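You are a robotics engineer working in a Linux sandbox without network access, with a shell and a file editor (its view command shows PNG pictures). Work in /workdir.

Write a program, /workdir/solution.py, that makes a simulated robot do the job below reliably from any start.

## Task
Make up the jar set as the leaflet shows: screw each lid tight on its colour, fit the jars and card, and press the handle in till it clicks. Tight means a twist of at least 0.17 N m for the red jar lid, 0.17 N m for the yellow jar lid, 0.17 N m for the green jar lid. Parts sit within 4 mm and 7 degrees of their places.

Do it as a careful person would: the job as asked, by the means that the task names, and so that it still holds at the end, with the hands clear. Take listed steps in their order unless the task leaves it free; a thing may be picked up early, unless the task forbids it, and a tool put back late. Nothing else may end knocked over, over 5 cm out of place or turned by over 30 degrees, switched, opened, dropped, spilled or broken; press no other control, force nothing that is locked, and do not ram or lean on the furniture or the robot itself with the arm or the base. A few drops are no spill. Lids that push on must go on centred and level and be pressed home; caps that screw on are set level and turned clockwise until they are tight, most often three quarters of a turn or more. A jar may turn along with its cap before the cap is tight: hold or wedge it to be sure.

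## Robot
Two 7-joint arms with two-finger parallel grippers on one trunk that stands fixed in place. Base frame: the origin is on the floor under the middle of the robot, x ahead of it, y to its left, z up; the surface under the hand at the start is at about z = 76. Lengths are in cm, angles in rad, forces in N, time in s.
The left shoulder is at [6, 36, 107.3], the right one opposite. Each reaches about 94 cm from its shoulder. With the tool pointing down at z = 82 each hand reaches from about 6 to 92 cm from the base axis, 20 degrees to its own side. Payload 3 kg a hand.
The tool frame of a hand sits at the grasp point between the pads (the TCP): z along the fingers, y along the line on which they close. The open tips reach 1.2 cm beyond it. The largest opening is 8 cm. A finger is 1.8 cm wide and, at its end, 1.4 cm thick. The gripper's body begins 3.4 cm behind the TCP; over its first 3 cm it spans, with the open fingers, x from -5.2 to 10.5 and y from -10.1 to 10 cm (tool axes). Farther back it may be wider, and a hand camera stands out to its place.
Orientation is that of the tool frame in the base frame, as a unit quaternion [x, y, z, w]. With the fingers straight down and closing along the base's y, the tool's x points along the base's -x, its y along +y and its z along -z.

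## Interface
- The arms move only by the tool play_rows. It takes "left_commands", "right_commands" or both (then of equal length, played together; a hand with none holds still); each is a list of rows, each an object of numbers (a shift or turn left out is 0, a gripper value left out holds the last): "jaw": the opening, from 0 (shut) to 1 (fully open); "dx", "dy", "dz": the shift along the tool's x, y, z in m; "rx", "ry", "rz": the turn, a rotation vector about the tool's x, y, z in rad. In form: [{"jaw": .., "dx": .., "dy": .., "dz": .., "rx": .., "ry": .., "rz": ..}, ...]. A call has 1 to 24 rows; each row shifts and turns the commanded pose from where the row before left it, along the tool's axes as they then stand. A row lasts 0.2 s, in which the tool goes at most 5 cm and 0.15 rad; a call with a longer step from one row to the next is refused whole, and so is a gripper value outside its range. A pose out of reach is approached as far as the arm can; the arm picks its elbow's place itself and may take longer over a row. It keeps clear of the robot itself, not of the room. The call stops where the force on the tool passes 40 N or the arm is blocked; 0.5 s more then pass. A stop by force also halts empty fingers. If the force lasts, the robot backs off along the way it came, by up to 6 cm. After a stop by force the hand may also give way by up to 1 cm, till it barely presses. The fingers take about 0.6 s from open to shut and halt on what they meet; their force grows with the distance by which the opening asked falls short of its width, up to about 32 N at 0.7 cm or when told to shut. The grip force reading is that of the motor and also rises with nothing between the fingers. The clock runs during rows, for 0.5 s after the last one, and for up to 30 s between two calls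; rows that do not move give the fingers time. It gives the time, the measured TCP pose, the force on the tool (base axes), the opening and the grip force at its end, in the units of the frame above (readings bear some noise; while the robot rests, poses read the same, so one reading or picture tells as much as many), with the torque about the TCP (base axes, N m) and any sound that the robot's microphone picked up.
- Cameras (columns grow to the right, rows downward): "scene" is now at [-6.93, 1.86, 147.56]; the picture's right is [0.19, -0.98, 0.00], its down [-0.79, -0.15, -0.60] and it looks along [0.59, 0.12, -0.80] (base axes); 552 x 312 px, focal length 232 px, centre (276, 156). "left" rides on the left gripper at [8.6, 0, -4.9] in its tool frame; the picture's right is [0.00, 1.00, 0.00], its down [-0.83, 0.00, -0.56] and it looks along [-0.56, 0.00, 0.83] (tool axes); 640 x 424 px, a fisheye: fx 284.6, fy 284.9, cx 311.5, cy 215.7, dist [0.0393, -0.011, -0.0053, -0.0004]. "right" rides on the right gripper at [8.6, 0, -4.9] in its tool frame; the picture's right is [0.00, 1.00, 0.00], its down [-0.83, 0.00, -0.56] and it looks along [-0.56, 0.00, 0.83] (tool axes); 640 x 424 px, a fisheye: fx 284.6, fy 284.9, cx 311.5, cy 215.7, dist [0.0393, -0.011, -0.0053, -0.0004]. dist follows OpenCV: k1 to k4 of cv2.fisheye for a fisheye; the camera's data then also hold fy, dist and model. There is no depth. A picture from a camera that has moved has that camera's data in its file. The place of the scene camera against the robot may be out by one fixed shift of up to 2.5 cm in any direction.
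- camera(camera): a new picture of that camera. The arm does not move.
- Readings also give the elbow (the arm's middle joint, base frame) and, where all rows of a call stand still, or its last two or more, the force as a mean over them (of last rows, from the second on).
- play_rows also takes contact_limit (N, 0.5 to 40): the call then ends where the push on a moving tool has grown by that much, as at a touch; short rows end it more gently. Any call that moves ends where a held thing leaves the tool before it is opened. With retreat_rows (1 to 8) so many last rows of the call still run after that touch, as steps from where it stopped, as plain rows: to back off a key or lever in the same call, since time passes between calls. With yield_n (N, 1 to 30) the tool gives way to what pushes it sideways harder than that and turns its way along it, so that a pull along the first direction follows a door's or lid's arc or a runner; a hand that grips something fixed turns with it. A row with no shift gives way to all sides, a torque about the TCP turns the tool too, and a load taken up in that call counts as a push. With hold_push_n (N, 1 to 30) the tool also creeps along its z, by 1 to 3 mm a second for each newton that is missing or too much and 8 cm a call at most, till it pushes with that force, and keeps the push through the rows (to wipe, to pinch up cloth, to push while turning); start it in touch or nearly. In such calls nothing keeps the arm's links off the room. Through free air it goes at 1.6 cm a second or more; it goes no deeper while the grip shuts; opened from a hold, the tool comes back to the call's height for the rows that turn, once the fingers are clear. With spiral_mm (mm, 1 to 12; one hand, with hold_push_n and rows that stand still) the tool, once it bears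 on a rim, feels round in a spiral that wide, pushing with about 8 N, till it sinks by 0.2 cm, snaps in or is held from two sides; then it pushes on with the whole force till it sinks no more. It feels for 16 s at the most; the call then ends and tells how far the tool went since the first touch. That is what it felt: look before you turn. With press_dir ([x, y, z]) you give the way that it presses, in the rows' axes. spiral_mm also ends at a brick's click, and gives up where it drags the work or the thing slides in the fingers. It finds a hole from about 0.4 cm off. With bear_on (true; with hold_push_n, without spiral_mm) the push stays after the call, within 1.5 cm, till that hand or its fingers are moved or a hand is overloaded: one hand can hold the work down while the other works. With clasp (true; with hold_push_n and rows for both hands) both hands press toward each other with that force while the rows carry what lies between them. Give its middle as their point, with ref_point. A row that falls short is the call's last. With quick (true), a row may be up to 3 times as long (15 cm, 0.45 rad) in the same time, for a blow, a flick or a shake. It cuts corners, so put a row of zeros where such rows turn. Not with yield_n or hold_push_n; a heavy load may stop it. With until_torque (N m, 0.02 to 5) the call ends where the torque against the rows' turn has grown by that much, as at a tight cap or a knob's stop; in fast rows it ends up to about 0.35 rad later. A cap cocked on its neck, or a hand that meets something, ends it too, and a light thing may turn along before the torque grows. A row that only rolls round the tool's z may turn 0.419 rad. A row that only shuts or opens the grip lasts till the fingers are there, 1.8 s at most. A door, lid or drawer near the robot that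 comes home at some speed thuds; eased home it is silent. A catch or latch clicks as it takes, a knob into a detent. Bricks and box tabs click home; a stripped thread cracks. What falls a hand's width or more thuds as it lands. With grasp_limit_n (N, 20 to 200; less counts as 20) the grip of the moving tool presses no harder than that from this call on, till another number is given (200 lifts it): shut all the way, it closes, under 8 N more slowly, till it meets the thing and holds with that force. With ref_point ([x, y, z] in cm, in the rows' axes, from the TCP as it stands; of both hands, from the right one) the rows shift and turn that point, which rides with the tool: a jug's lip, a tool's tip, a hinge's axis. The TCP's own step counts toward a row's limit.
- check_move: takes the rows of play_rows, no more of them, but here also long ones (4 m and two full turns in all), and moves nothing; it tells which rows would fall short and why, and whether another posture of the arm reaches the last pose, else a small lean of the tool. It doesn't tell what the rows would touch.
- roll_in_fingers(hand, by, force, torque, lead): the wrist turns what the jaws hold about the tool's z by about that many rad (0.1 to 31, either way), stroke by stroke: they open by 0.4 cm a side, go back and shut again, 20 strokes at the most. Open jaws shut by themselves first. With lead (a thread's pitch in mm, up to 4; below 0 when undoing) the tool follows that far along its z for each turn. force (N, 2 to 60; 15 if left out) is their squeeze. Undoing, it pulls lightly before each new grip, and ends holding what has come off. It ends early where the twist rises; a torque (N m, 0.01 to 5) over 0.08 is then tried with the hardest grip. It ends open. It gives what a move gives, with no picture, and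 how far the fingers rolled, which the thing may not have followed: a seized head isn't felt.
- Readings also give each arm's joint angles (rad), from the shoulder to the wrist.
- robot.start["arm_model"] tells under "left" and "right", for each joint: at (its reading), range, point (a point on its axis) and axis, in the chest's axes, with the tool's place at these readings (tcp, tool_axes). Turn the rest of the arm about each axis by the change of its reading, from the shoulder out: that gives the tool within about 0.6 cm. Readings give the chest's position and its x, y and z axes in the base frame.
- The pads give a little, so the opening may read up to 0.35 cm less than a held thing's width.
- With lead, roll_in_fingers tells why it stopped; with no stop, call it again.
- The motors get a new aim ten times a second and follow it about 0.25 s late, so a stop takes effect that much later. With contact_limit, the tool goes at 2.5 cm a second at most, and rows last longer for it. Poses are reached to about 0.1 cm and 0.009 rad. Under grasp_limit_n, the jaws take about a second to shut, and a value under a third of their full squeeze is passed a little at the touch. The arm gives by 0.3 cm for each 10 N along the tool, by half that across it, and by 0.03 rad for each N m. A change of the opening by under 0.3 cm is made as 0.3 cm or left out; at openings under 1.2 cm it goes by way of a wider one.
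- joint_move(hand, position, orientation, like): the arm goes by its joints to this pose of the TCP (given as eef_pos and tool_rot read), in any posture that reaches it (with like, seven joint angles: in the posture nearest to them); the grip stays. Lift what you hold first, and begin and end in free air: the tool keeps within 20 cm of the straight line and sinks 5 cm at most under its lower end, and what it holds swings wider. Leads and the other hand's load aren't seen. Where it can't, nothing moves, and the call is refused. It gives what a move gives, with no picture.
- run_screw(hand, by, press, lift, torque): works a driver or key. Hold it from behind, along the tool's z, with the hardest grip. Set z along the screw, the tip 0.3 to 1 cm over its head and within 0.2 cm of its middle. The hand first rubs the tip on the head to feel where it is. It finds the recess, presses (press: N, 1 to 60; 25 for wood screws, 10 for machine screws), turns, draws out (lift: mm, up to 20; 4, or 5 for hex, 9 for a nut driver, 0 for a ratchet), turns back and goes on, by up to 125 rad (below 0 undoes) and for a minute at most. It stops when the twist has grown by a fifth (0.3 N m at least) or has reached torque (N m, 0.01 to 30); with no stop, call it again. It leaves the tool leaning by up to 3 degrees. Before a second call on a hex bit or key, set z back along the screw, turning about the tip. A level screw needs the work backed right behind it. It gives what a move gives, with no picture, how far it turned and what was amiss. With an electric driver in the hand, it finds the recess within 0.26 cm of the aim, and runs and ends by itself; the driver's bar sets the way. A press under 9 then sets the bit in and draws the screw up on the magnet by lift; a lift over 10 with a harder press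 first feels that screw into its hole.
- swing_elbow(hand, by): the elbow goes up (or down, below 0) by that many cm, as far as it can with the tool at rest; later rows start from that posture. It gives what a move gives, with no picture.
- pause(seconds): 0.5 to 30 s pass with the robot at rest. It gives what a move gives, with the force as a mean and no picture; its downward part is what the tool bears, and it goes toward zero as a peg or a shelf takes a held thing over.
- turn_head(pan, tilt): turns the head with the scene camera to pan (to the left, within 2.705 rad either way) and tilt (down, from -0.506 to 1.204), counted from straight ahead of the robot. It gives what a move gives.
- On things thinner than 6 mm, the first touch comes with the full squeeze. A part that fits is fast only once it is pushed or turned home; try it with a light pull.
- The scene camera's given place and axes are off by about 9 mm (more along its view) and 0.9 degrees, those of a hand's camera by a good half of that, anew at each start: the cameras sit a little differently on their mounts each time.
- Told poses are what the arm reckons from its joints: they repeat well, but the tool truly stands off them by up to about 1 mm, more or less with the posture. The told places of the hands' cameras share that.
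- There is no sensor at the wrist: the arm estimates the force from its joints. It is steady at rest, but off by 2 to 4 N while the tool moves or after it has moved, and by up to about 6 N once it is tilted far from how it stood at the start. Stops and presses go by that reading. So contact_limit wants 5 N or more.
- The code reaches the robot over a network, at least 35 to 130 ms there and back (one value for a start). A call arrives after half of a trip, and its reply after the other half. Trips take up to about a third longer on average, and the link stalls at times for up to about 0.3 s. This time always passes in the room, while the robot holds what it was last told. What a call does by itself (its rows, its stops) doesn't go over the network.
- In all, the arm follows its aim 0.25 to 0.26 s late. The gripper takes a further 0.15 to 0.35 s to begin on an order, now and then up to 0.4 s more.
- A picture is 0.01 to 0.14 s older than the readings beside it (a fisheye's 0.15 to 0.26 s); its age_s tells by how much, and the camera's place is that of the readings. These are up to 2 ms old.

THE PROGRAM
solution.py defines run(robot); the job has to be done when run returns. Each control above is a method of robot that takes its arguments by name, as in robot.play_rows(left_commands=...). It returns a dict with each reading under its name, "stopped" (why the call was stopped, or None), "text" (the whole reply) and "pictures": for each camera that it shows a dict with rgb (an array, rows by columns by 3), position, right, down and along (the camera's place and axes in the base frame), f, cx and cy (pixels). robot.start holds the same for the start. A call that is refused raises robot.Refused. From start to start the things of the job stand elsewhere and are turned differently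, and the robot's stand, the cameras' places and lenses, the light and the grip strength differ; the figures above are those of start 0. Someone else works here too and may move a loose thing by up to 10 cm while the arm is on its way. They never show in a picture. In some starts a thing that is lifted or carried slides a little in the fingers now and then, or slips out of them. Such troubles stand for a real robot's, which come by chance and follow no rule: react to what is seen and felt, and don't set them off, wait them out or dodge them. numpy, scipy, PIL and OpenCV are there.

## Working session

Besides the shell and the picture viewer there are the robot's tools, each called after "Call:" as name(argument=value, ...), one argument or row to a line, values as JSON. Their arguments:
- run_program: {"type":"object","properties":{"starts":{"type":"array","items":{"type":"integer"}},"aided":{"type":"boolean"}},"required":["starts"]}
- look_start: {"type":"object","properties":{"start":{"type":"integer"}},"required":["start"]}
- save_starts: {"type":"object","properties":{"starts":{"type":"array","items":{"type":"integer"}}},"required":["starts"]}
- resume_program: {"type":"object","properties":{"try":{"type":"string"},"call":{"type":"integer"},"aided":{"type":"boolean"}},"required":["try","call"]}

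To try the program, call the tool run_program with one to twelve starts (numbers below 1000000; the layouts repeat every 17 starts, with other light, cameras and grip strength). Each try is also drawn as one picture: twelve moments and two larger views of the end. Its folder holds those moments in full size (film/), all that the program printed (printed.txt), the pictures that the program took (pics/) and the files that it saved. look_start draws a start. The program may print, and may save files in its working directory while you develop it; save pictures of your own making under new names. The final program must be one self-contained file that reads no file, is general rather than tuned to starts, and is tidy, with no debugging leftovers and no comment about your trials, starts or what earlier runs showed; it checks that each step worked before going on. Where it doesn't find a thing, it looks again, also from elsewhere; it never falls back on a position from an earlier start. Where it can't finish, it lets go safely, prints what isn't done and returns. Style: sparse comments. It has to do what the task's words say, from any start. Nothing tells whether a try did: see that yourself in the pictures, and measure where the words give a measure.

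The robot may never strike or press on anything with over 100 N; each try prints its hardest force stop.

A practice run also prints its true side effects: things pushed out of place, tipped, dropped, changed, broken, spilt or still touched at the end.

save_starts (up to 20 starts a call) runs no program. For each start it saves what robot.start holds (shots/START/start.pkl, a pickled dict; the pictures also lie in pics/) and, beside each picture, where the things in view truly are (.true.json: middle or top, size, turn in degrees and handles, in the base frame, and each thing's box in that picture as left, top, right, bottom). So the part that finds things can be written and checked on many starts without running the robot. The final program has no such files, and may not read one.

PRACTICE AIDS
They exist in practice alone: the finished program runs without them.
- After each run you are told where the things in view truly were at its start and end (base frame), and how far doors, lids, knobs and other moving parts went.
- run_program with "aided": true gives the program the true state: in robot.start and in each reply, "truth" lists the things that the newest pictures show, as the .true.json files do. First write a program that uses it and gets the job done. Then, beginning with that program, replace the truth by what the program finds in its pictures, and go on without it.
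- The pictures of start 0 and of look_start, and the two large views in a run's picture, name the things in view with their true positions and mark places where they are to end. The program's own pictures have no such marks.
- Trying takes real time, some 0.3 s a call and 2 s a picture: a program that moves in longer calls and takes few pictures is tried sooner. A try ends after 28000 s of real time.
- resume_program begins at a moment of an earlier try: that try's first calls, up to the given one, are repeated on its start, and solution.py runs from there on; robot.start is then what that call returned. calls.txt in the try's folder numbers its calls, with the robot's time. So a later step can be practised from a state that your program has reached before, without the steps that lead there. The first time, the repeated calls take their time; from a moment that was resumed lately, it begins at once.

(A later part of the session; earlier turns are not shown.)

```bash
cd /workdir && cat src/c_vision.py
```

```text
# ---------------------------------------------------------------- vision

HUES = {'red': (-28, 7), 'wood': (12, 34), 'yellow': (39, 80), 'green': (105, 172), 'blue': (185, 235)}
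PLANAR, STANDING = (1, 1, 0, 0, 0, 1), (1, 1, 0.3, 0, 0, 1)
LEANING, FREE = (1, 1, 0.5, 1, 1, 0.5), (1, 1, 1, 1, 1, 1)
RANDOM = np.random.default_rng(0)


def ramp(value, low, high):
    return np.clip((value - low) / (high - low), 0, 1)


def sample(image, uv):
    table = uv.reshape(-1, 2).astype(np.float32)
    padded = np.zeros((-(-len(table) // 1024) * 1024, 2), np.float32)
    padded[:len(table)] = table
    values = cv2.remap(image, padded.reshape(-1, 1024, 2), None, cv2.INTER_LINEAR, borderMode=cv2.BORDER_REPLICATE)
    return values.reshape(len(padded), -1)[:len(table)].reshape(uv.shape[:-1] + image.shape[2:])


def camera_pose(picture):
    pose = shift(*picture['position'])
    pose[:3, :3] = Rotation.from_matrix(np.stack([picture[k] for k in ('right', 'down', 'along')], 1)).as_matrix()
    return pose


class View:
    """A picture, the place of its camera and the parts of the hand that stand in its way."""

    def __init__(self, picture, told, seat=np.eye(4), tool=None, width=0.0):
        self.rgb = cv2.GaussianBlur(picture['rgb'].astype(np.float32), (0, 0), 0.7)
        self.told, self.tool, self.width = told, tool, width
        self.focal = np.array([picture['f'], picture.get('fy', picture['f'])])
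        self.centre = np.array([picture['cx'], picture['cy']])
        self.dist = picture.get('dist')
        self.reseat(seat)

    def reseat(self, seat):
        """Set how far the camera truly sits from its told place."""
        self.pose, self.maps = self.told @ seat, {}
        self.clear = self.clear_pixels(Solid() if self.tool is None else (PALM + fingers(self.width)).at(self.tool))

    @property
    def eye(self):
        return self.pose[:3, 3]

    def radius(self, angle):
        if self.dist is None:
            return np.tan(np.minimum(angle, 1.5))
        return angle * (1 + np.minimum(angle, 1.3) ** 2 * np.polyval(self.dist[::-1], np.minimum(angle, 1.3) ** 2))

    def project(self, points, pose=None):
        local = moved(inv(self.pose if pose is None else pose), points)
        off = np.hypot(local[..., 0], local[..., 1]) + 1e-9
        return local[..., :2] * (self.radius(np.arctan2(off, local[..., 2])) / off)[..., None] * self.focal + self.centre

    def clear_pixels(self, blinds):
        height, width = self.rgb.shape[:2]
        flat_uv = (np.stack(np.meshgrid(np.arange(2, width, 4), np.arange(2, height, 4)), -1) - self.centre) / self.focal
        off = np.linalg.norm(flat_uv, axis=-1) + 1e-9
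        angles = np.linspace(0, 1.3, 200)
        angle = np.interp(off, self.radius(angles), angles)
        rays = np.dstack([flat_uv * (np.sin(angle) / off)[..., None], np.cos(angle)])
        blind = blinds.hides(self.eye, moved(self.pose, 30 * rays.reshape(-1, 3)), 0.08).reshape(off.shape)
        if self.dist is not None:
            blind |= off * self.focal[0] > 0.475 * width
        clear = cv2.resize(np.float32(~blind), (width, height), interpolation=cv2.INTER_NEAREST)
        clear[:3] = clear[-3:] = clear[:, :3] = clear[:, -3:] = 0
        return clear

    def riding(self, other):
        """This picture as if taken from the other's place, with nothing masked: for what rides on the hand."""
        view = copy.copy(self)
        view.pose, view.clear, view.maps = other.pose, np.ones_like(self.clear), {}
        return view

    def balance(self, board):
        """Take the board for white."""
        uv = self.project(moved(board, grid(np.linspace(-13, 13, 27), np.linspace(-35, 35, 50), (0,))))
        pixels = sample(self.rgb, uv)[sample(self.clear, uv) > 0.99]
        if len(pixels) < 40:
            pixels = self.rgb[self.clear > 0][::50]
        pixels = pixels[(pixels.min(1) > 0.6 * pixels.max(1)) & (pixels.max(1) >= np.percentile(pixels.max(1), 25))]
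        self.rgb *= 150 / (np.median(pixels, 0) if len(pixels) else self.rgb.mean((0, 1)))
        return self

    def colour(self, name):
        if name not in self.maps:
            hue, saturation, value = cv2.split(cv2.cvtColor(self.rgb / 150, cv2.COLOR_RGB2HSV))
            if name == 'pale':
                found = ramp(self.rgb.min(-1), 45, 110)
            else:
                low, high = HUES[name]
                found = ramp(-np.abs(wrap(hue - (low + high) / 2)), (low - high) / 2 - 3, (low - high) / 2 + 2)
                found *= ramp(saturation, 0.12, 0.26) * ramp(value, 0.08, 0.2)
            self.maps[name] = found.astype(np.float32) * self.clear
        return self.maps[name]


def likeness(shape, poses, views, others=None):
    """How well the colours in the views agree with the shape at each of the poses."""
    total = np.zeros(len(poses))
    sided = {}
    for points, colour, weight, facing in shape.probes:
        hits, seen = np.zeros(len(poses)), np.zeros(len(poses))
        placed = moved(poses, points)
        for view in views:
            uv = view.project(placed)
            count = 1.0
            if facing is not None:
                way = view.eye - placed.mean(1)
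                count = ramp(np.sum(turned(poses, facing[None])[:, 0] * way, 1) / np.linalg.norm(way, axis=1), 0.2, 0.6)
            shown = 1.0 if others is None else ~others.hides(view.eye, placed.reshape(-1, 3)).reshape(uv.shape[:2])
            hits += count * (shown * sample(view.colour(colour), uv)).mean(1)
            seen += count * (shown * sample(view.clear, uv)).mean(1)
        if facing is None:
            total += weight * hits / (seen + 0.05)
        else:
            sided[weight] = sided.get(weight, 0) + np.array([hits, seen])
    return total + sum(weight * hits / (seen + 0.1) for weight, (hits, seen) in sided.items())


def about(pose, middle, steps):
    """The pose, shifted and turned about the given point of it by each of the steps."""
    pivot = shift(*moved(pose, middle))
    return pivot @ motion(steps) @ inv(pivot) @ pose


def climb(score, spread, count=200, rounds=4):
    """A random search, narrowed round by round; gives the best step and its score."""
    best, spread = np.zeros(len(spread)), np.array(spread, float)
    for _ in range(rounds):
        steps = best + spread * RANDOM.standard_normal((count, len(spread)))
        steps[0] = best
        scores = score(steps)
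        order = np.argsort(-scores)[:count // 12]
        best, spread = steps[order[0]], 0.7 * steps[order].std(0) + 0.15 * spread
    return best, scores.max()


class Edges:
    """The contrast across the edges of a shape in one view, within reach cm of where they should lie."""

    STEPS = np.linspace(-1, 1, 41)

    def __init__(self, shape, pose, view, reach, others):
        ends = moved(pose, shape.edges)
        points = ends[:, :1] + np.linspace(0.1, 0.9, 7)[:, None] * (ends[:, 1:] - ends[:, :1])
        uv = view.project(points)
        way = view.eye - points[:, 3]
        distance = np.linalg.norm(way, axis=1)
        along = uv[:, -1] - uv[:, 0]
        length = np.linalg.norm(along, axis=1)
        facing = np.sum(turned(pose, shape.facing) * way, 1) / distance
        keep = (length > 2) & (sample(view.clear, uv).min(1) > 0.99) & ((facing > 0.25) | ~shape.facing.any(1))
        for solid, grow in ((shape.solid.at(pose), -0.04), (others, 0.1)):
            keep[keep] = ~solid.hides(view.eye, points[keep, ::3].reshape(-1, 3), grow).reshape(-1, 3).any(1)
        self.view, self.index, self.count = view, np.flatnonzero(keep), int(keep.sum())
        self.points, self.uv = points[keep, 3], uv[keep, 3]
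        self.normal = along[keep][:, ::-1] * (1, -1) / length[keep, None]
        self.scale = view.focal[0] / distance[keep]
        self.span = np.maximum(reach * self.scale, 2.5)
        self.contrast = np.zeros((self.count, len(self.STEPS)))
        if self.count:
            across = self.normal[:, None, None]
            lines = uv[keep, None] + (self.span[:, None] * self.STEPS)[..., None, None] * across
            slope = (sample(view.rgb, lines + 0.6 * across) - sample(view.rgb, lines - 0.6 * across)).mean(2)
            paler = np.maximum(slope @ (0.2, 0.3, 0.9), 0)
            self.contrast = np.where(shape.labelled[keep, None], paler, np.linalg.norm(slope, axis=-1))
        self.weight = np.minimum(np.sqrt(length[keep] / 12), 1)

    def offsets(self, uv):
        return np.sum((uv - self.uv) * self.normal, -1)


def agree(edges, slopes, spread, pull=None, search=True):
    """The step that lays most edges on contrast, and how near each edge then comes to it.

    slopes gives each edge's shift in pixels for one spread of each unknown; pull is the way back
    to where the unknowns were expected, in the same units.
    """
    contrast, span, scale, weight = (np.concatenate([getattr(e, k) for e in edges])
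                                     for k in ('contrast', 'span', 'scale', 'weight'))
    rows, last = np.arange(len(span)), len(Edges.STEPS) - 1
    pull = np.zeros(slopes.shape[1]) if pull is None else pull
    votes = contrast / (contrast.max(1, keepdims=True) + 6)
    step = np.zeros(slopes.shape[1])
    if search:
        smooth = cv2.GaussianBlur(votes ** 2, (7, 1), 1.2) * weight[:, None]
        smooth[:, [0, last]] = smooth.mean(1, keepdims=True)

        def score(steps):
            column = np.clip(np.rint((steps @ slopes.T / span + 1) * last / 2), 0, last).astype(int)
            return smooth[rows, column].sum(1) - 0.15 * np.sum((steps - pull) ** 2, 1)
        step, _ = climb(score, spread, 1200, 6)
    before, here, after = contrast[:, :-2], contrast[:, 1:-1], contrast[:, 2:]
    peaks = (here >= before) & (here > after) & (here > 2.5)
    fine = 0.5 * (before - after) / np.minimum(before - 2 * here + after, -1e-6)
    places = (Edges.STEPS[1:-1] + np.clip(fine, -0.5, 0.5) * 2 / last) * span[:, None]
    noise = 0.35 + 0.02 * scale
    for window in (3.0, 2.0, 1.5, 1.5, 1.2, 1.2):
        miss = (places - (slopes @ step)[:, None]) / noise[:, None]
        claim = peaks * votes[:, 1:-1] * np.exp(-0.5 * (miss / window) ** 2)
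        pick = claim.argmax(1)
        trust = claim[rows, pick] * weight / noise ** 2
        normal = slopes.T @ (slopes * trust[:, None]) + np.eye(len(step))
        step = np.linalg.solve(normal, slopes.T @ (trust * places[rows, pick]) + pull)
    return step, (claim[rows, pick] > 0.12) & (np.abs(miss[rows, pick]) < 1.5)


class Fit:
    """Where a thing was seen, and the share of its visible edges that bore this out."""

    def __init__(self, pose, count=0, visible=0):
        self.pose, self.count, self.visible = pose, count, visible
        self.share, self.looks = count / max(visible, 1), 0.0

    def sure(self):
        return self.count >= 8 and self.looks > 0.3 and self.share + 0.4 * self.looks > 0.7

    def merit(self):
        return self.looks * self.share * self.count / (self.count + 20)


def fit(shape, pose, views, free=PLANAR, reach=0.6, turn=6.0, others=Solid(), axes=np.eye(4)):
    """Move the pose, along and about the free ones of the axes, until its edges lie on the pictures'."""
    units = np.diag(np.multiply(free, [reach] * 3 + [math.radians(turn)] * 3))[np.nonzero(free)]
    units = turned(axes, units.reshape(-1, 3)).reshape(-1, 6)
    gone = np.zeros(len(units))
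    for narrow in (1.0, 0.4, 0.2):
        edges = [Edges(shape, pose, view, 1.6 * reach * narrow + 0.1, others) for view in views]
        if sum(e.count for e in edges) < 6:
            return Fit(pose)
        nudges = about(pose, shape.middle, 0.01 * units) @ inv(pose)
        slopes = np.concatenate([100 * e.offsets(e.view.project(moved(nudges, e.points))).T for e in edges])
        step, good = agree(edges, slopes, np.full(len(units), 0.6 * narrow), -gone, narrow > 0.3)
        pose = about(pose, shape.middle, step @ units)
        gone += step
    return Fit(pose, int(good.sum()), len(good))


def ground(board, points):
    """The height of what a small thing rests on at these places."""
    beyond = (np.abs(moved(inv(board), points)[..., :2]) - BOARD_HALF).max(-1)
    return BOARD_TOP - 0.9 * ramp(beyond, 0, 4)


def settle(shape, pose, views, others):
    """Fit a thing that stands somewhere: level on the board or the cloth if it nearly is, else as it leans."""
    seen = fit(shape, pose, views, FREE, 0.6, 8, others)
    up = seen.pose[2, :3]
    axis = np.eye(3)[np.abs(up).argmax()] * np.sign(up[np.abs(up).argmax()])
    lean = np.cross(seen.pose[:3, :3] @ axis, (0, 0, 1))
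    if np.linalg.norm(lean) > 0.1:
        return seen
    level = about(seen.pose, shape.middle, np.append(np.zeros(3), lean))
    foot = moved(level, shape.middle)[2] - np.abs(axis) @ shape.bulk.halves[0]
    floor = min((TABLE, BOARD_TOP), key=lambda z: abs(z - foot))
    if abs(floor - foot) > 0.45:
        return seen
    standing, resting = (fit(shape, shift(z=floor - foot) @ level, views, free, 0.25, 3, others)
                         for free in (STANDING, PLANAR))
    return resting if standing.count >= 0.85 * seen.count else seen


def find(shape, views, spots, attitudes, others):
    """The best match for the shape, resting in one of the attitudes near one of the spots, or None."""
    points, colour = shape.probes[0][:2]
    core = spots + (0, 0, np.median(moved(attitudes[0], points)[:, 2]))
    uvs = [view.project(core) for view in views]
    votes = sum(sample(view.colour(colour), uv) for view, uv in zip(views, uvs))
    votes /= sum(sample(view.clear, uv) for view, uv in zip(views, uvs)) + 0.3
    spots = spots[np.argsort(-votes)[:min(np.sum(votes > 0.25), 9000 // len(attitudes), 400)]]
    poses = (motion(np.hstack([spots, np.zeros_like(spots)]))[:, None] @ attitudes).reshape(-1, 4, 4)
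    if not len(poses):
        return None
    scores, best = likeness(shape, poses, views), None
    for _ in range(4):
        pose = poses[scores.argmax()]
        if scores.max() < 0.2 or best and scores.max() < 0.6 * best.looks:
            break
        turn = np.abs(rotvec(inv(pose) @ poses)).max(1)
        scores[(apart(poses, pose) < 3) & (turn < 0.5)] = 0
        step, _ = climb(lambda steps: likeness(shape, about(pose, shape.middle, steps), views)
                        - 0.3 * np.sum(steps[:, 3:5] ** 2, 1), (0.5, 0.5, 0.15, 0.06, 0.06, 0.08))
        seen = settle(shape, about(pose, shape.middle, step), views, others)
        seen.looks = likeness(shape, seen.pose[None], views)[0]
        if seen.sure() and (not best or seen.merit() > best.merit()):
            best = seen
    return best


def wrong_way_up(jar, views):
    """A jar's outline fits it either way up, but its labels have their large word just above the middle."""
    total = 0.0
    for view, side in itertools.product(views, jar @ attitudes(360, 90)):
        lines = moved(side, grid(np.linspace(-0.9, 0.9, 15), (-2.6,), (LABEL_MIDDLE - 0.22, LABEL_MIDDLE + 0.22)))
        way, uv = view.eye - lines.mean(0), view.project(lines)
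        if -side[:3, 1] @ way > 0.3 * np.linalg.norm(way) and sample(view.clear, uv).min() > 0.99:
            gap, word = sample(view.rgb, uv).reshape(-1, 2, 3).mean((0, 2))
            total += (word - gap) / (word + gap) * np.linalg.norm(uv[1] - uv[0])
    return total > 0


def attitudes(period, step, pose=np.eye(4)):
    return np.array([spin('z', yaw) @ pose for yaw in np.arange(0, period, step)])


def rough_board(views):
    """The board is the patch that lacks the blue of the cloth round it."""
    inside = grid(np.linspace(-13, 13, 6), np.linspace(-35, 35, 12), (0,))
    outside = np.vstack([grid(np.linspace(-13, 13, 9), (-39, 39), (-0.9,)), grid((-16.5,), np.linspace(-35, 35, 18), (-0.9,)),
                         grid((15.7,), np.linspace(-35, 35, 8), (-0.9,))])
    blues = [cv2.GaussianBlur((v.rgb[..., 2] - v.rgb[..., 0]) / (v.rgb.sum(-1) + 30), (0, 0), 1.5) for v in views]

    def score(poses):
        total = 0
        for points, sign in ((outside, 1), (inside, -1)):
            uvs = [view.project(moved(poses, points)) for view in views]
            seen = [sample(view.clear, uv) for view, uv in zip(views, uvs)]
            blue = sum(s * np.clip(sample(b, uv), -0.1, 0.2) for s, b, uv in zip(seen, blues, uvs))
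            total += sign * (blue / (sum(seen) + 0.1)).mean(1)
        return total
    places = grid(np.arange(35, 95, 1.5), np.arange(-35, 50, 1.5), (BOARD_TOP,))
    poses = motion(np.hstack([places, np.zeros_like(places)]))
    pose = poses[score(poses).argmax()]
    step, _ = climb(lambda steps: score(about(pose, np.zeros(3), steps)), (1, 1, 0, 0, 0, 0.04))
    return about(pose, np.zeros(3), step)


def seat_by_pads(views):
    """A first guess at the camera's seat on its mount, from where the finger pads appear."""
    first = views[0]
    shape, riding = pads(first.width), [view.riding(first) for view in views]
    held = inv(first.pose) @ first.tool
    step, _ = climb(lambda steps: likeness(shape, first.pose @ motion(steps) @ held, riding), (0.5, 0.5, 1.2, 0, 0, 0), 1500, 5)
    seen = fit(shape, first.pose @ motion(step) @ held, riding, (1, 1, 1, 0, 0, 0), 0.25)
    seat = inv(first.told) @ first.tool @ inv(seen.pose) @ first.pose
    for view in views:
        view.reseat(seat)


def calibrate(groups, things):
    """Refine the seat of each group's camera on the finger pads and on things, which are (shape, pose) pairs.

    Each view may be a little off on its own, as the arm's reckoning is.
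    """
    seat_units = np.array([0.35, 0.35, 0.7, 0.007, 0.007, 0.007])
    sway_units = np.array([0.07] * 3 + [0.0012] * 3)
    place_units = np.array([1.0, 1.0, 0.03, 0.001, 0.001, 0.03])
    views = [(g, view) for g, group in enumerate(groups) for view in group]
    guess = np.zeros((len(groups) + len(views) + len(things), 6))
    seats, sways, places = np.split(guess, [len(groups), len(groups) + len(views)])
    for g, view in views:
        seat = inv(view.told) @ view.pose
        seats[g] = np.append(seat[:3, 3], rotvec(seat)) / seat_units
    for reach in (0.9, 0.5, 0.3, 0.2):
        placed = [(shape, about(pose, shape.middle, place * place_units)) for (shape, pose), place in zip(things, places)]
        edges, slopes = [], []
        for v, (g, view) in enumerate(views):
            view.pose = view.told @ motion(seats[g] * seat_units)
            seen = [Edges(pads(view.width), view.tool, view.riding(view), 0.15, Solid())]
            seen[0].weight *= 4
            view.pose = view.pose @ motion(sways[v] * sway_units)
            for shape, pose in placed:
                others = sum((s.bulk.at(p) for s, p in placed if s not in (shape, BOARD)), Solid())
                seen.append(Edges(shape, pose, view, reach, others))
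            for t, e in enumerate(seen, -1):
                slope = np.zeros((e.count,) + guess.shape)
                slope[:, g] = 100 * e.offsets(view.project(e.points, e.view.pose @ motion(0.01 * np.diag(seat_units)))).T
                if t >= 0:
                    shape, pose = placed[t]
                    nudges = about(pose, shape.middle, 0.01 * np.diag(place_units)) @ inv(pose)
                    slope[:, len(groups) + v] = slope[:, g] * sway_units / seat_units
                    slope[:, t - len(things)] = 100 * e.offsets(view.project(moved(nudges, e.points))).T
                slopes.append(slope.reshape(e.count, guess.size))
            edges += seen
        guess += agree(edges, np.concatenate(slopes), None, -guess.ravel(), False)[0].reshape(-1, 6)
    for g, view in views:
        view.reseat(motion(seats[g] * seat_units))
    return motion(seats * seat_units)
```

```bash
cd /workdir && cat src/d_arm.py src/e_parts.py
```

```text
# ---------------------------------------------------------------- arms

OPEN = 8.0


class Link:
    """The robot, its latest readings and the sounds that it has reported."""

    def __init__(self, robot):
        self.robot, self.reading, self.heard = robot, robot.start, ''

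    def call(self, control, **arguments):
        try:
            reply = getattr(self.robot, control)(**arguments)
        except self.robot.Refused as refusal:
            raise Trouble(f'{control} was refused: {refusal}') from None
        if 'left_eef_pos' in reply:
            self.reading = reply
        self.heard += ''.join(line for line in reply['text'].splitlines() if line.startswith('heard'))
        return reply


def rows_through(start, poses):
    steps = inv(np.array([start, *poses[:-1]])) @ np.array(poses)
    return [dict(zip(('dx', 'dy', 'dz', 'rx', 'ry', 'rz'), map(float, (*step[:3, 3] / 100, *rotvec(step))))) for step in steps]


class Arm:
    """An arm with its gripper and camera. Its aim is the pose that the rows so far have asked for."""

    def __init__(self, link, name):
        self.link, self.name = link, name
        self.side = 1 if name == 'left' else -1
        self.shoulder = np.add(link.reading['chest position'], (6, 36 * self.side, 0))
        self.home = flat(36, 46 * self.side, 108) @ DOWN
        self.aim, self.plain = self.pose, self.joints
        self.mount, self.seat = inv(self.pose) @ camera_pose(link.reading['pictures'][name]), np.eye(4)
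        self.load, self.held, self.grip = None, None, None

    @property
    def pose(self):
        pose = shift(*self.link.reading[f'{self.name}_eef_pos'])
        pose[:3, :3] = Rotation.from_quat(self.link.reading[f'{self.name}_tool_rot']).as_matrix()
        return pose

    @property
    def width(self):
        return self.link.reading[f'{self.name}_grip_width']

    @property
    def joints(self):
        return list(self.link.reading[f'{self.name}_joint angles'])

    @property
    def wound(self):
        """Whether the arm has drifted into a twisted posture."""
        return abs(self.joints[2]) > 1.5 or abs(self.joints[4]) > 1.7 or self.joints[5] < 0

    @property
    def torque(self):
        """The twist against a clockwise turn, in N m."""
        return self.link.reading[f'{self.name}_ft_torque'][2]

    def easy_heading(self, poses):
        """The heading of the hand with the wrist in the middle of its range."""
        way = poses[..., :2, 3] - 21 * poses[..., :2, 2] - self.shoulder[:2]
        return np.degrees(np.arctan2(way[..., 1], way[..., 0])) - 45 * self.side

    def twist(self, poses):
        return wrap(yaw_of(poses @ DOWN) - self.easy_heading(poses))

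    def strain(self, poses):
        """How awkward the poses are for this arm; infinite where it can't take them."""
        way = poses[..., :3, 3] - 21 * poses[..., :3, 2] - self.shoulder
        axial = np.sum(way * poses[..., :3, 2], -1)
        radial = np.sqrt(np.maximum(np.sum(way ** 2, -1) - axial ** 2, 0))
        spare, twist = 71.7 - np.hypot(axial, radial - 8.8), np.abs(self.twist(poses))
        out = np.linalg.norm(way[..., :2], axis=-1)
        span = np.hypot(out - 8.8, way[..., 2])
        forearm = np.arcsin(np.minimum((span ** 2 + 476) / (78.6 * span), 1)) + np.arctan2(way[..., 2], out - 8.8) - 0.21
        bend = forearm - np.arctan2(np.sum(way[..., :2] * poses[..., :2, 2], -1) / out, -poses[..., 2, 2])
        cost = 3 * ramp(-spare, -6, -1) ** 2 + 3 * ramp(twist, 110, 155) ** 2 + twist / 300 + ramp(-spare, -40, 0)
        cost += 8 * ramp(-bend, -0.35, 0.35) ** 1.5
        return np.where((spare > 0.7) & (twist < 160) & (span > 20) & (bend > -0.35), cost, np.inf)

    def within_reach(self, pose):
        way = pose[:2, 3] - self.shoulder[:2]
        return shift(*way * (np.clip(np.linalg.norm(way), 32, 75) / np.linalg.norm(way) - 1)) @ pose

    def line(self, start, end, step=3.5, turn=0.13):
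        """Poses along a straight line, turning the way that the wrist can."""
        ends = np.array([start, end])
        headings = self.easy_heading(ends) + self.twist(ends)
        leans = [rotvec(spin('z', -heading) @ pose @ DOWN) for heading, pose in zip(headings, ends)]
        a, b = np.column_stack([ends[:, :3, 3], headings, leans])
        angle = abs(math.radians(b[3] - a[3])) + np.linalg.norm(b[4:] - a[4:])
        count = math.ceil(max(apart(start, end) / step, angle / turn, 1))
        return [flat(*v[:4]) @ motion([0, 0, 0, *v[4:]]) @ DOWN for v in np.linspace(a, b, count + 1)[1:]]

    def path(self, goals, *pace):
        return [pose for a, b in zip([self.aim, *goals], goals) for pose in self.line(a, b, *pace)]

    def can_pass(self, goals):
        rows = rows_through(self.aim, self.path(goals, 100, 1.4))[:24]
        return 'every row is in reach' in self.link.call('check_move', **{f'{self.name}_commands': rows})

    def go(self, *goals, step=3.5, turn=0.13, opening=None, **options):
        """Move through the goals; gives the reason if the move was stopped."""
        poses = self.path(goals, step, turn)
        rows = rows_through(self.aim, poses)
        if opening is not None:
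            rows[0]['jaw'] = opening / OPEN
        for first in range(0, len(rows), 24):
            stopped = self.link.call('play_rows', **{f'{self.name}_commands': rows[first:first + 24]}, **options)['stopped']
            if stopped:
                self.aim = self.pose
                return stopped
        self.aim = poses[-1]
        return None

    def unwind(self):
        self.link.call('joint_move', hand=self.name, position=self.home[:3, 3].tolist(),
                       orientation=Rotation.from_matrix(self.home[:3, :3]).as_quat().tolist(), like=self.plain)
        self.rest()

    def jaws(self, opening):
        self.link.call('play_rows', **{f'{self.name}_commands': [{'jaw': min(opening / OPEN, 1.0)}]})

    def rest(self):
        """Let the arm come to rest in free air, and count further moves from where it truly is."""
        self.link.call('pause', seconds=0.5)
        self.aim = self.pose

    def look(self, board):
        picture = self.link.call('camera', camera=self.name)['pictures'][self.name]
        return View(picture, self.pose @ self.mount, self.seat, self.pose, self.width).balance(board)


# ---------------------------------------------------------------- parts

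class Grip:
    """A way to hold a part: the tool's pose in the part's frame, and the opening before and while holding.

    free tells along and about which of the tool's axes the hand's camera can see the part shift.
    """

    def __init__(self, point, width, opening, heading=0, lean=0, cost=0.0, free=(0.3, 0, 1, 0, 0.5, 0)):
        self.pose = flat(*point, heading) @ DOWN @ spin('y', lean)
        self.width, self.opening, self.free = width, opening, free
        self.cost = cost + abs(lean) / 10


class Part:
    """A thing on the table: how it may rest, the turns that leave it the same, its grips and its seat in the carrier."""

    def __init__(self, shape, attitudes, turns=attitudes(1, 1), grips=(), seat=None, standoff=7.0):
        self.shape, self.attitudes, self.turns = shape, attitudes, turns
        self.grips, self.seat, self.standoff = grips, seat, standoff


LYING = shift(z=JAR_HALF) @ spin('x', 90) @ shift(z=-JAR_HEIGHT / 2)
FLIP = shift(z=LABEL_MIDDLE) @ spin('x', 180) @ shift(z=-LABEL_MIDDLE)
JAR_GRIPS = [Grip((0, 0, 5), 5.05, 7.4, lean=lean) for lean in (0, -15, 15, -30, 30, -45, 45, 55)]
NECK_GRIPS = [Grip((0, 0, 7.15), 4.3, 6.4, heading, lean, 4, (0.3, 0, 1, 0, 0.5, 1))
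              for heading in range(0, 90, 15) for lean in (0, -15)]
CARD_GRIPS = [Grip((x, 0, 4.7), 0.2, 2.4, heading, lean, abs(x) / 2, None)
              for x in (0, -1.6, 1.6) for heading in (0, 180) for lean in (0, -12, 12, 24)]
HANDLE_GRIPS = [Grip((0, 0, 12.2), 1.75, 4.6, lean=lean, free=(0, 0, 1, 0, 0.5, 0)) for lean in (0, -10, 12)]
WALL_GRIPS = [Grip((x, 0, 2.4), 1.05, 3.5, heading) for x in (-PITCH / 2, PITCH / 2) for heading in (-90, 90)]
LID_ON, LID_TIGHT, THREAD = 6.6, 6.05, 0.4

PARTS = {
    'carrier': Part(CARRIER, attitudes(360, 10), grips=WALL_GRIPS),
    'holder': Part(HOLDER, attitudes(180, 10)),
    'block': Part(BLOCK, attitudes(180, 15)),
    'card': Part(CARD, None, grips=CARD_GRIPS, seat=shift(0, SLOT_Y, FLOOR), standoff=6),
    'handle': Part(HANDLE, None, attitudes(360, 180), HANDLE_GRIPS, shift(z=FLOOR), 6),
}
for index, colour in enumerate(COLOURS):
    pocket = shift((index - 1) * PITCH, 0, FLOOR)
    PARTS[f'{colour} jar'] = Part(JARS[colour], np.concatenate([attitudes(90, 10), attitudes(360, 15, LYING)]),
                                  attitudes(360, 90), JAR_GRIPS + NECK_GRIPS, pocket)
    PARTS[f'{colour} lid'] = Part(LIDS[colour], attitudes(1, 1), attitudes(360, 15), [Grip((0, 0, 1.6), 4.95, 7.2)],
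                                  pocket @ shift(z=LID_TIGHT), 8)
WOODEN = ('carrier', 'holder', 'block')
STANDS = {'card': 'block', 'handle': 'holder'}

# In the board's frame: what it rests on, the gifts and the leaflet behind it, and the space that loose things may fill.
FLOORS = BOARD.bulk + boxes((-30, 40, -60, 70, -5, -0.9))
BACKDROP = boxes((16.2, 37, 19, 41, -1, 12.8)) + boxes((0, 8, -31, 22, 0, 30)).at(shift(16.3, 0, -0.9) @ spin('y', 24))
CLUTTER = boxes((-25, 17, -50, 60, 0, JAR_HEIGHT))
```

```bash
cd /workdir && cat src/f_cell.py
```

```text
# ---------------------------------------------------------------- the work cell

SURVEY = {'left': ((-4, 12, 102, 75), (-6, 20, 104, 0), (-4, 32, 101, -85), (-3, 24, 97, -160)),
          'right': ((-4, -4, 102, -60), (-6, -10, 104, 0), (-4, -20, 101, 90), (-3, -10, 97, 165))}
HOPS = [shift(*hop) for hop in ((0, 0), (0, 0.15), (0, -0.15), (0.17, 0), (-0.17, 0),
                                (0.18, 0.18), (-0.18, -0.18), (0.18, -0.18), (-0.18, 0.18))]


class Cell:
    """What is known of the table, and the looking and moving that every step needs.

    where holds the pose of each thing that has been found; riders, in the carrier's frame, those that are fitted.
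    """

    def __init__(self, robot):
        self.link = Link(robot)
        self.arms = [Arm(self.link, name) for name in ('left', 'right')]
        self.board = rough_board([View(picture, camera_pose(picture)) for picture in robot.start['pictures'].values()])
        self.where, self.riders, self.calibrated = {}, {}, False

    def things(self, *but):
        but = (*but, *self.riders) if 'carrier' in but else but
        return sum((PARTS[name].shape.bulk.at(pose) for name, pose in self.where.items() if name not in but), Solid())

    def obstacles(self, *but):
        return self.things(*but) + BACKDROP.at(self.board)

    def shape(self, name):
        if name == 'carrier' and self.riders:
            return CARRIER.bearing([(PARTS[rider].shape, inside) for rider, inside in self.riders.items()])
        return PARTS[name].shape

    def note(self, name, pose):
        self.where[name] = pose
        if name in self.riders:
            self.riders[name] = inv(self.where['carrier']) @ pose
        elif name == 'carrier':
            self.where.update({rider: pose @ inside for rider, inside in self.riders.items()})

    def seat(self, name):
        return self.where['carrier'] @ PARTS[name].seat

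    def seated(self, name, pose, rise=0.3):
        off = inv(self.seat(name)) @ pose
        return np.abs(off[:2, 3]).max() < 0.35 and -0.3 < off[2, 3] < rise and tilt_of(off) < 7

    # ------------------------------------------------------------ moving

    def other(self, arm):
        return self.arms[arm is self.arms[0]]

    def move(self, arm, *goals, **options):
        stopped = arm.go(*goals, **options)
        if arm.load:
            self.note(arm.load, arm.pose @ arm.held)
            if arm.width < 0.4 * arm.grip.width or 'left the tool' in (stopped or ''):
                lost, arm.load = arm.load, None
                raise Trouble('it slipped from the fingers', lost)
        return stopped

    def route(self, arm, start, goal):
        """The way over everything from one pose to another."""
        if apart(start, goal) < 1.5 and np.linalg.norm(rotvec(inv(start) @ goal)) < 0.1:
            return [goal]
        body = hand(OPEN) + (PARTS[arm.load].shape.bulk.at(arm.held) if arm.load else Solid())
        others = self.obstacles(arm.load) + CLUTTER.at(self.board)
        for height in np.arange(min(start[2, 3], goal[2, 3], 107), 108):
            ends = [shift(z=max(height - pose[2, 3], 0)) @ pose for pose in (start, goal)]
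            if body.gap(ends + arm.line(*ends, 2.5, 0.2), others).min() > 1.5:
                break
        return [*ends, goal]

    def travel(self, arm, goal, opening=None):
        self.park(self.other(arm))
        for _ in range(2):
            stopped = self.move(arm, *self.route(arm, arm.aim, goal), opening=opening)
            arm.rest()
            if stopped:
                raise Trouble(f'the {arm.name} arm was stopped on its way')
            if apart(arm.pose, goal) < 0.5 and np.linalg.norm(rotvec(inv(arm.pose) @ goal)) < 0.04:
                return
        raise Trouble(f'the {arm.name} arm does not get there')

    def park(self, arm):
        if apart(arm.pose, arm.home) > 2:
            self.move(arm, *self.route(arm, arm.aim, arm.home))
            arm.rest()
        if arm.wound:
            print('   unwind', arm.name, arm.joints)  #D
            arm.unwind()
        if apart(arm.pose, arm.home) > 2:
            raise Trouble(f'the {arm.name} arm does not get out of the way')

    # ------------------------------------------------------------ looking

    def look_from(self, arm, pose):
        self.travel(arm, arm.within_reach(pose))
        return arm.look(self.board)

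    def look_round(self, arm, point, headings, height):
        """Pictures of a point from the given headings, past the load if there is one."""
        poses = [arm.within_reach(flat(*point[:2], height, heading) @ shift(-4, 9 if arm.load else 0) @ DOWN)
                 for heading in headings]
        poses.sort(key=lambda pose: abs(arm.twist(pose) - arm.twist(arm.aim)))
        return [self.look_from(arm, pose) for pose in poses]

    def survey(self):
        """Look over the whole board and find what is missing."""
        groups = [[self.look_from(arm, flat(*self.board[:2, 3] + (x, y), z, yaw) @ DOWN) for x, y, z, yaw in SURVEY[arm.name]]
                  for arm in self.arms]
        views = sum(groups, [])
        if not self.calibrated:
            for group in groups:
                seat_by_pads(group)
            self.board = fit(BOARD, rough_board(views), views, reach=1.2, turn=2).pose
            self.calibrate(groups)
            self.calibrated = all([self.find(name, views) for name in ('carrier', 'holder')])
            self.calibrate(groups)
            self.where.clear()
        for name in PARTS:
            if name not in self.where:
                self.find(name, views)
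        check(self, 'found', *self.where)  #D

    def calibrate(self, groups):
        views = sum(groups, [])
        level = [(PARTS[name].shape, pose) for name, pose in self.where.items() if tilt_of(pose) < 1]
        for arm, seat in zip(self.arms, calibrate(groups, [(BOARD, self.board), *level])):
            arm.seat = seat
        self.board = fit(BOARD, self.board, views, reach=0.4, turn=1).pose
        for view in views:
            view.balance(self.board)

    def find(self, name, views, near=None):
        """Look for a thing anywhere in the views, or near a pose."""
        part, stand = PARTS[name], STANDS.get(name)
        if stand:
            if not (self.find(stand, views, near) if near is not None else stand in self.where):
                return False
            poses = self.where[stand] @ shift(z=GROOVE_FLOOR) @ attitudes(360, 180)
            return self.confirm(name, views, start=poses[likeness(part.shape, poses, views).argmax()])
        spots = moved(self.board, grid(np.arange(-22, 16), np.arange(-44, 55), (0,)))
        spots[:, 2] = ground(self.board, spots)
        if near is not None:
            spots = spots[np.linalg.norm(spots[:, :2] - near[:2, 3], axis=1) < 16]
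        if name in WOODEN:
            wood = self.things(name, *(other for other in PARTS if other not in WOODEN))
            spots = spots[~Solid(wood.frames, wood.halves + (1, 1, 5)).holds(spots)]
        seen = find(self.shape(name), views, spots, part.attitudes, self.things(name))
        if seen:
            self.note(name, seen.pose @ FLIP if self.misread(name, seen.pose, views) else seen.pose)
        return bool(seen)

    def misread(self, name, pose, views):
        return name.endswith('jar') and tilt_of(pose) > 45 and wrong_way_up(pose, views)

    def confirm(self, name, views, free=PLANAR, start=None):
        """Refit a thing near its known place; tells whether it is there, or None if the views don't show."""
        shape, others = self.shape(name), self.things(name)
        start = self.where[name] if start is None else start
        seen, starts = fit(shape, start, views, free, 0.12, 0.6, others), [start]
        if name == 'carrier':
            step, _ = climb(lambda steps: likeness(shape, about(start, shape.middle, steps), views), (0.7, 0.7, 0, 0, 0, 0.12))
            starts.append(about(start, shape.middle, step))
        wide = max((fit(shape, pose, views, free, 0.6, 6, others) for pose in starts), key=lambda fit: fit.count)
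        if wide.count > 1.1 * seen.count + 1:
            seen = wide
        seen.looks = likeness(shape, seen.pose[None], views, others)[0]
        check(self, 'confirm', name, seen=seen, start=start)  #D
        if seen.sure() and not self.misread(name, seen.pose, views):
            self.note(name, seen.pose)
            return True
        return None if seen.visible < max(12, len(shape.edges) / 16) else False

    def refit_riders(self, views):
        """See where the fitted parts stand within the play of their seats."""
        for name in self.riders:
            start = self.where[name].copy()
            start[:3, 3] = self.seat(name)[:3, 3]
            seen = fit(PARTS[name].shape, start, views, PLANAR, 0.14, 2.5, self.things(name))
            check(self, 'refit', name, seen=seen, start=self.where[name])  #D
            if seen.count >= 9 and seen.share > 0.45 and apart(seen.pose, start) < 0.3:
                self.note(name, seen.pose)

    def search(self, name):
        """Find a thing again that is not where it was."""
        near = self.where.get(name)
        if near is not None:
            arm = min(self.arms, key=lambda arm: (not arm.load, np.linalg.norm(near[:3, 3] - arm.shoulder)))
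            height = 106 if 'handle' in (name, arm.load) else 99
            views = self.look_round(arm, near[:3, 3], arm.easy_heading(near) + np.array([-110, 0, 110]), height)
            if self.find(name, views, near) or self.find_fitted(name, views):
                check(self, 'refound', name)  #D
                return
            if arm.load:
                raise Trouble(f'the {name} is not in sight')
            del self.where[name]
        self.survey()
        if name not in self.where:
            raise Trouble(f'the {name} is not to be seen')

    def find_fitted(self, name, views):
        """Look for a part in its seat, or not quite down in it."""
        if PARTS[name].seat is None or 'carrier' not in self.where:
            return False
        return any(self.confirm(name, views, LEANING, shift(z=rise) @ self.seat(name)) for rise in (0, 0.6))

    def check_load(self, arm, view):
        """See how the load sits in the fingers; it may have slid down or tipped in them."""
        if arm.grip.free is None:
            return
        shape, before = PARTS[arm.load].shape, view.tool @ arm.held
        starts = np.array([shift(z=-drop) @ before for drop in np.arange(0, 3.8, 0.25)])
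        fits = [fit(shape, start, [view], arm.grip.free, 0.5, 4, axes=view.tool)
                for start in (before, starts[likeness(shape, starts, [view]).argmax()])]
        seen = fits[fits[1].count > 1.1 * fits[0].count + 1]
        check(self, 'load', arm.load, seen=seen, start=before)  #D
        if seen.count >= 8 and seen.share > 0.5:
            ways = moved(seen.pose, shape.edges[:, 0]) - moved(before, shape.edges[:, 0])
            drop = ways.mean(0) * (0, 0, 1)
            if np.abs(ways - drop).max() > 0.2:
                arm.held = inv(view.tool) @ seen.pose
            elif abs(drop[2]) > 0.15:
                arm.held = inv(view.tool) @ shift(*drop) @ before
            self.note(arm.load, arm.pose @ arm.held)

    # ------------------------------------------------------------ taking and putting

    def cramp(self, poses, opening, others):
        """How tight the room is for a hand at the poses; infinite where it doesn't fit."""
        body, each = hand(opening), poses.reshape(-1, 4, 4)
        gap = body.gap(each, others)
        fits = (gap > 0.15) & (body.gap(each, FLOORS.at(self.board)) > 0.15) & (tilt_of(each @ DOWN) < 62)
        return np.where(fits, 5 * ramp(-gap, -2, 0) ** 2, np.inf).reshape(poses.shape[:-2])

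    def ways(self, name, courses, but=()):
        """The ways to take a thing and put it through one of the courses of poses, best first.

        Their costs count from the easiest way of taking it at all.
        """
        part, found, least = PARTS[name], [], np.inf
        starts = self.where[name] @ part.turns
        around, ahead = self.obstacles(name), self.obstacles(name, *but)
        for grip in part.grips:
            takes = (starts @ grip.pose)[:, None] @ np.array([np.eye(4), shift(z=-part.standoff)])
            puts = courses @ grip.pose
            rooms = self.cramp(takes, grip.opening, around).max(1), self.cramp(puts, grip.width + 0.8, ahead).max(1)
            for arm in self.arms:
                taking = rooms[0] + arm.strain(takes).max(1) + grip.cost
                least = min(least, taking.min())
                cost = taking[:, None] + rooms[1] + arm.strain(puts).max(1) + (apart(arm.pose, arm.home) < 2) * 0.3
                cost += np.abs(arm.twist(takes[:, :1]) - arm.twist(puts[:, 0])) / 200
                found += [(cost[i, j], arm, grip, starts[i], j) for i, j in np.argwhere(np.isfinite(cost))]
        return sorted(((cost - least, *way) for cost, *way in found), key=lambda way: way[0])

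    def take(self, name, courses, but=()):
        """Pick up a thing so that it can go through one of the courses; gives the arm and the course's number."""
        ways = self.ways(name, courses, but)
        for cost, arm, grip, start, number in ways[:4] + [way for way in ways[4:] if way[1] is not ways[0][1]][:3]:
            above = start @ grip.pose @ shift(z=-PARTS[name].standoff)
            self.park(self.other(arm))
            if arm.wound:
                self.park(arm)
            if arm.can_pass([above, start @ grip.pose, above, *courses[number] @ grip.pose]):
                break
            print('   cannot pass', arm.name, cost)  #D
        else:
            raise Trouble(f'no way to take the {name} to its place')
        print('   way', name, arm.name, '%.1f' % cost, 'grip', PARTS[name].grips.index(grip), 'twist %.0f %.0f' % (arm.twist(above), arm.twist(courses[number][0] @ grip.pose)))  #D
        self.where[name], views = start, []
        if name in STANDS:
            side = min(yaw_of(start) + np.array([-90, 90]), key=lambda heading: abs(wrap(heading - arm.easy_heading(start))))
            views = self.look_round(arm, moved(flat(*start[:3, 3], side), (-5, 0, 0)), [side], above[2, 3] + 4)
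        self.grasp(arm, name, grip, inv(grip.pose), views)
        return arm, number

    def grasp(self, arm, name, grip, held, views=()):
        """Come down on a thing, checking that it is still there, and shut the fingers on it."""
        back = shift(z=-PARTS[name].standoff)
        self.travel(arm, self.where[name] @ inv(held) @ back, grip.opening)
        if not self.confirm(name, [*views, arm.look(self.board)]):
            raise Trouble(f'the {name} is not where it was seen', name)
        tool = self.where[name] @ inv(held)
        self.move(arm, tool @ back, tool @ shift(z=-4), step=2)
        if self.move(arm, tool, step=1, contact_limit=9):
            raise Trouble('the fingers met something', name)
        self.shut(arm, name, grip.width)
        arm.load, arm.grip = name, grip
        arm.held = shift(*(inv(arm.pose) @ tool)[:3, 3] * (1, 0, 1)) @ held

    def shut(self, arm, name, width):
        arm.jaws(0)
        if not 0.5 * width < arm.width or abs(arm.width - width) > 0.4:
            raise Trouble(f'the fingers closed to {arm.width} cm', name)

    def release(self, arm, gap, rise):
        arm.load = None
        arm.jaws(arm.width + gap)
        self.move(arm, arm.aim @ shift(z=-rise), step=1.5)
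        arm.rest()

    def lower(self, arm, place, beyond=0.5, limit=7):
        """Bring the load down to its place; gives the height above it at which it was stopped."""
        self.move(arm, place @ shift(z=-beyond) @ inv(arm.held), step=0.2, contact_limit=limit)
        return (inv(place) @ arm.pose @ arm.held)[2, 3]

    def feel_in(self, arm, place, lift, slack, hops=HOPS):
        """Lower the load into an opening, trying a little to the side each time it lands on the rim."""
        for hop in hops:
            self.move(arm, place @ hop @ shift(z=lift) @ inv(arm.held), step=1)
            arm.rest()
            short = self.lower(arm, place @ hop)
            print('   short %.2f' % short, hop[:2, 3], self.link.heard)  #D
            if short > slack and arm.grip.free:
                self.check_load(arm, arm.look(self.board))
                short = (inv(place) @ self.where[arm.load])[2, 3]
            if short < slack:
                return True
            self.move(arm, shift(*max(lift - short, 0.5) * place[:3, 2]) @ arm.aim, step=1)
        return False

    def free_places(self, name):
        """Level places on the board with room round them, nearest first."""
        spots = moved(self.board, grid(np.arange(-10, 8.1, 3), np.arange(-24, 33, 3), (0,)))
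        places = np.array([shift(*spot) for spot in spots])
        room = PARTS[name].shape.bulk.gap(places, self.obstacles(name))
        return places[np.argsort(apart(places, self.where[name]) + 10 * np.maximum(5 - room, 0))[:8]]

    def set_down(self, arm, place):
        name = arm.load
        self.travel(arm, shift(z=2.5) @ place @ inv(arm.held))
        self.check_load(arm, arm.look(self.board))
        if not self.feel_in(arm, place, 2.5, 0.8):
            self.lower(arm, place)
        self.release(arm, 1.2, 5)
        self.where[name] = place

    def stow(self, arm):
        """Put the load down safely: in its stand, or on a free place of the board."""
        name, stand = arm.load, STANDS.get(arm.load)
        places = (self.where[stand] @ shift(z=GROOVE_FLOOR))[None] if stand else self.free_places(name)
        places = (places[:, None] @ attitudes(360, 180 if stand else 30)).reshape(-1, 4, 4)
        tools = places @ inv(arm.held)
        cost = arm.strain(tools) + self.cramp(tools, arm.grip.width + 1.2, self.obstacles(name)) + apart(tools, arm.pose) / 10
        self.set_down(arm, places[cost.argmin()])
```

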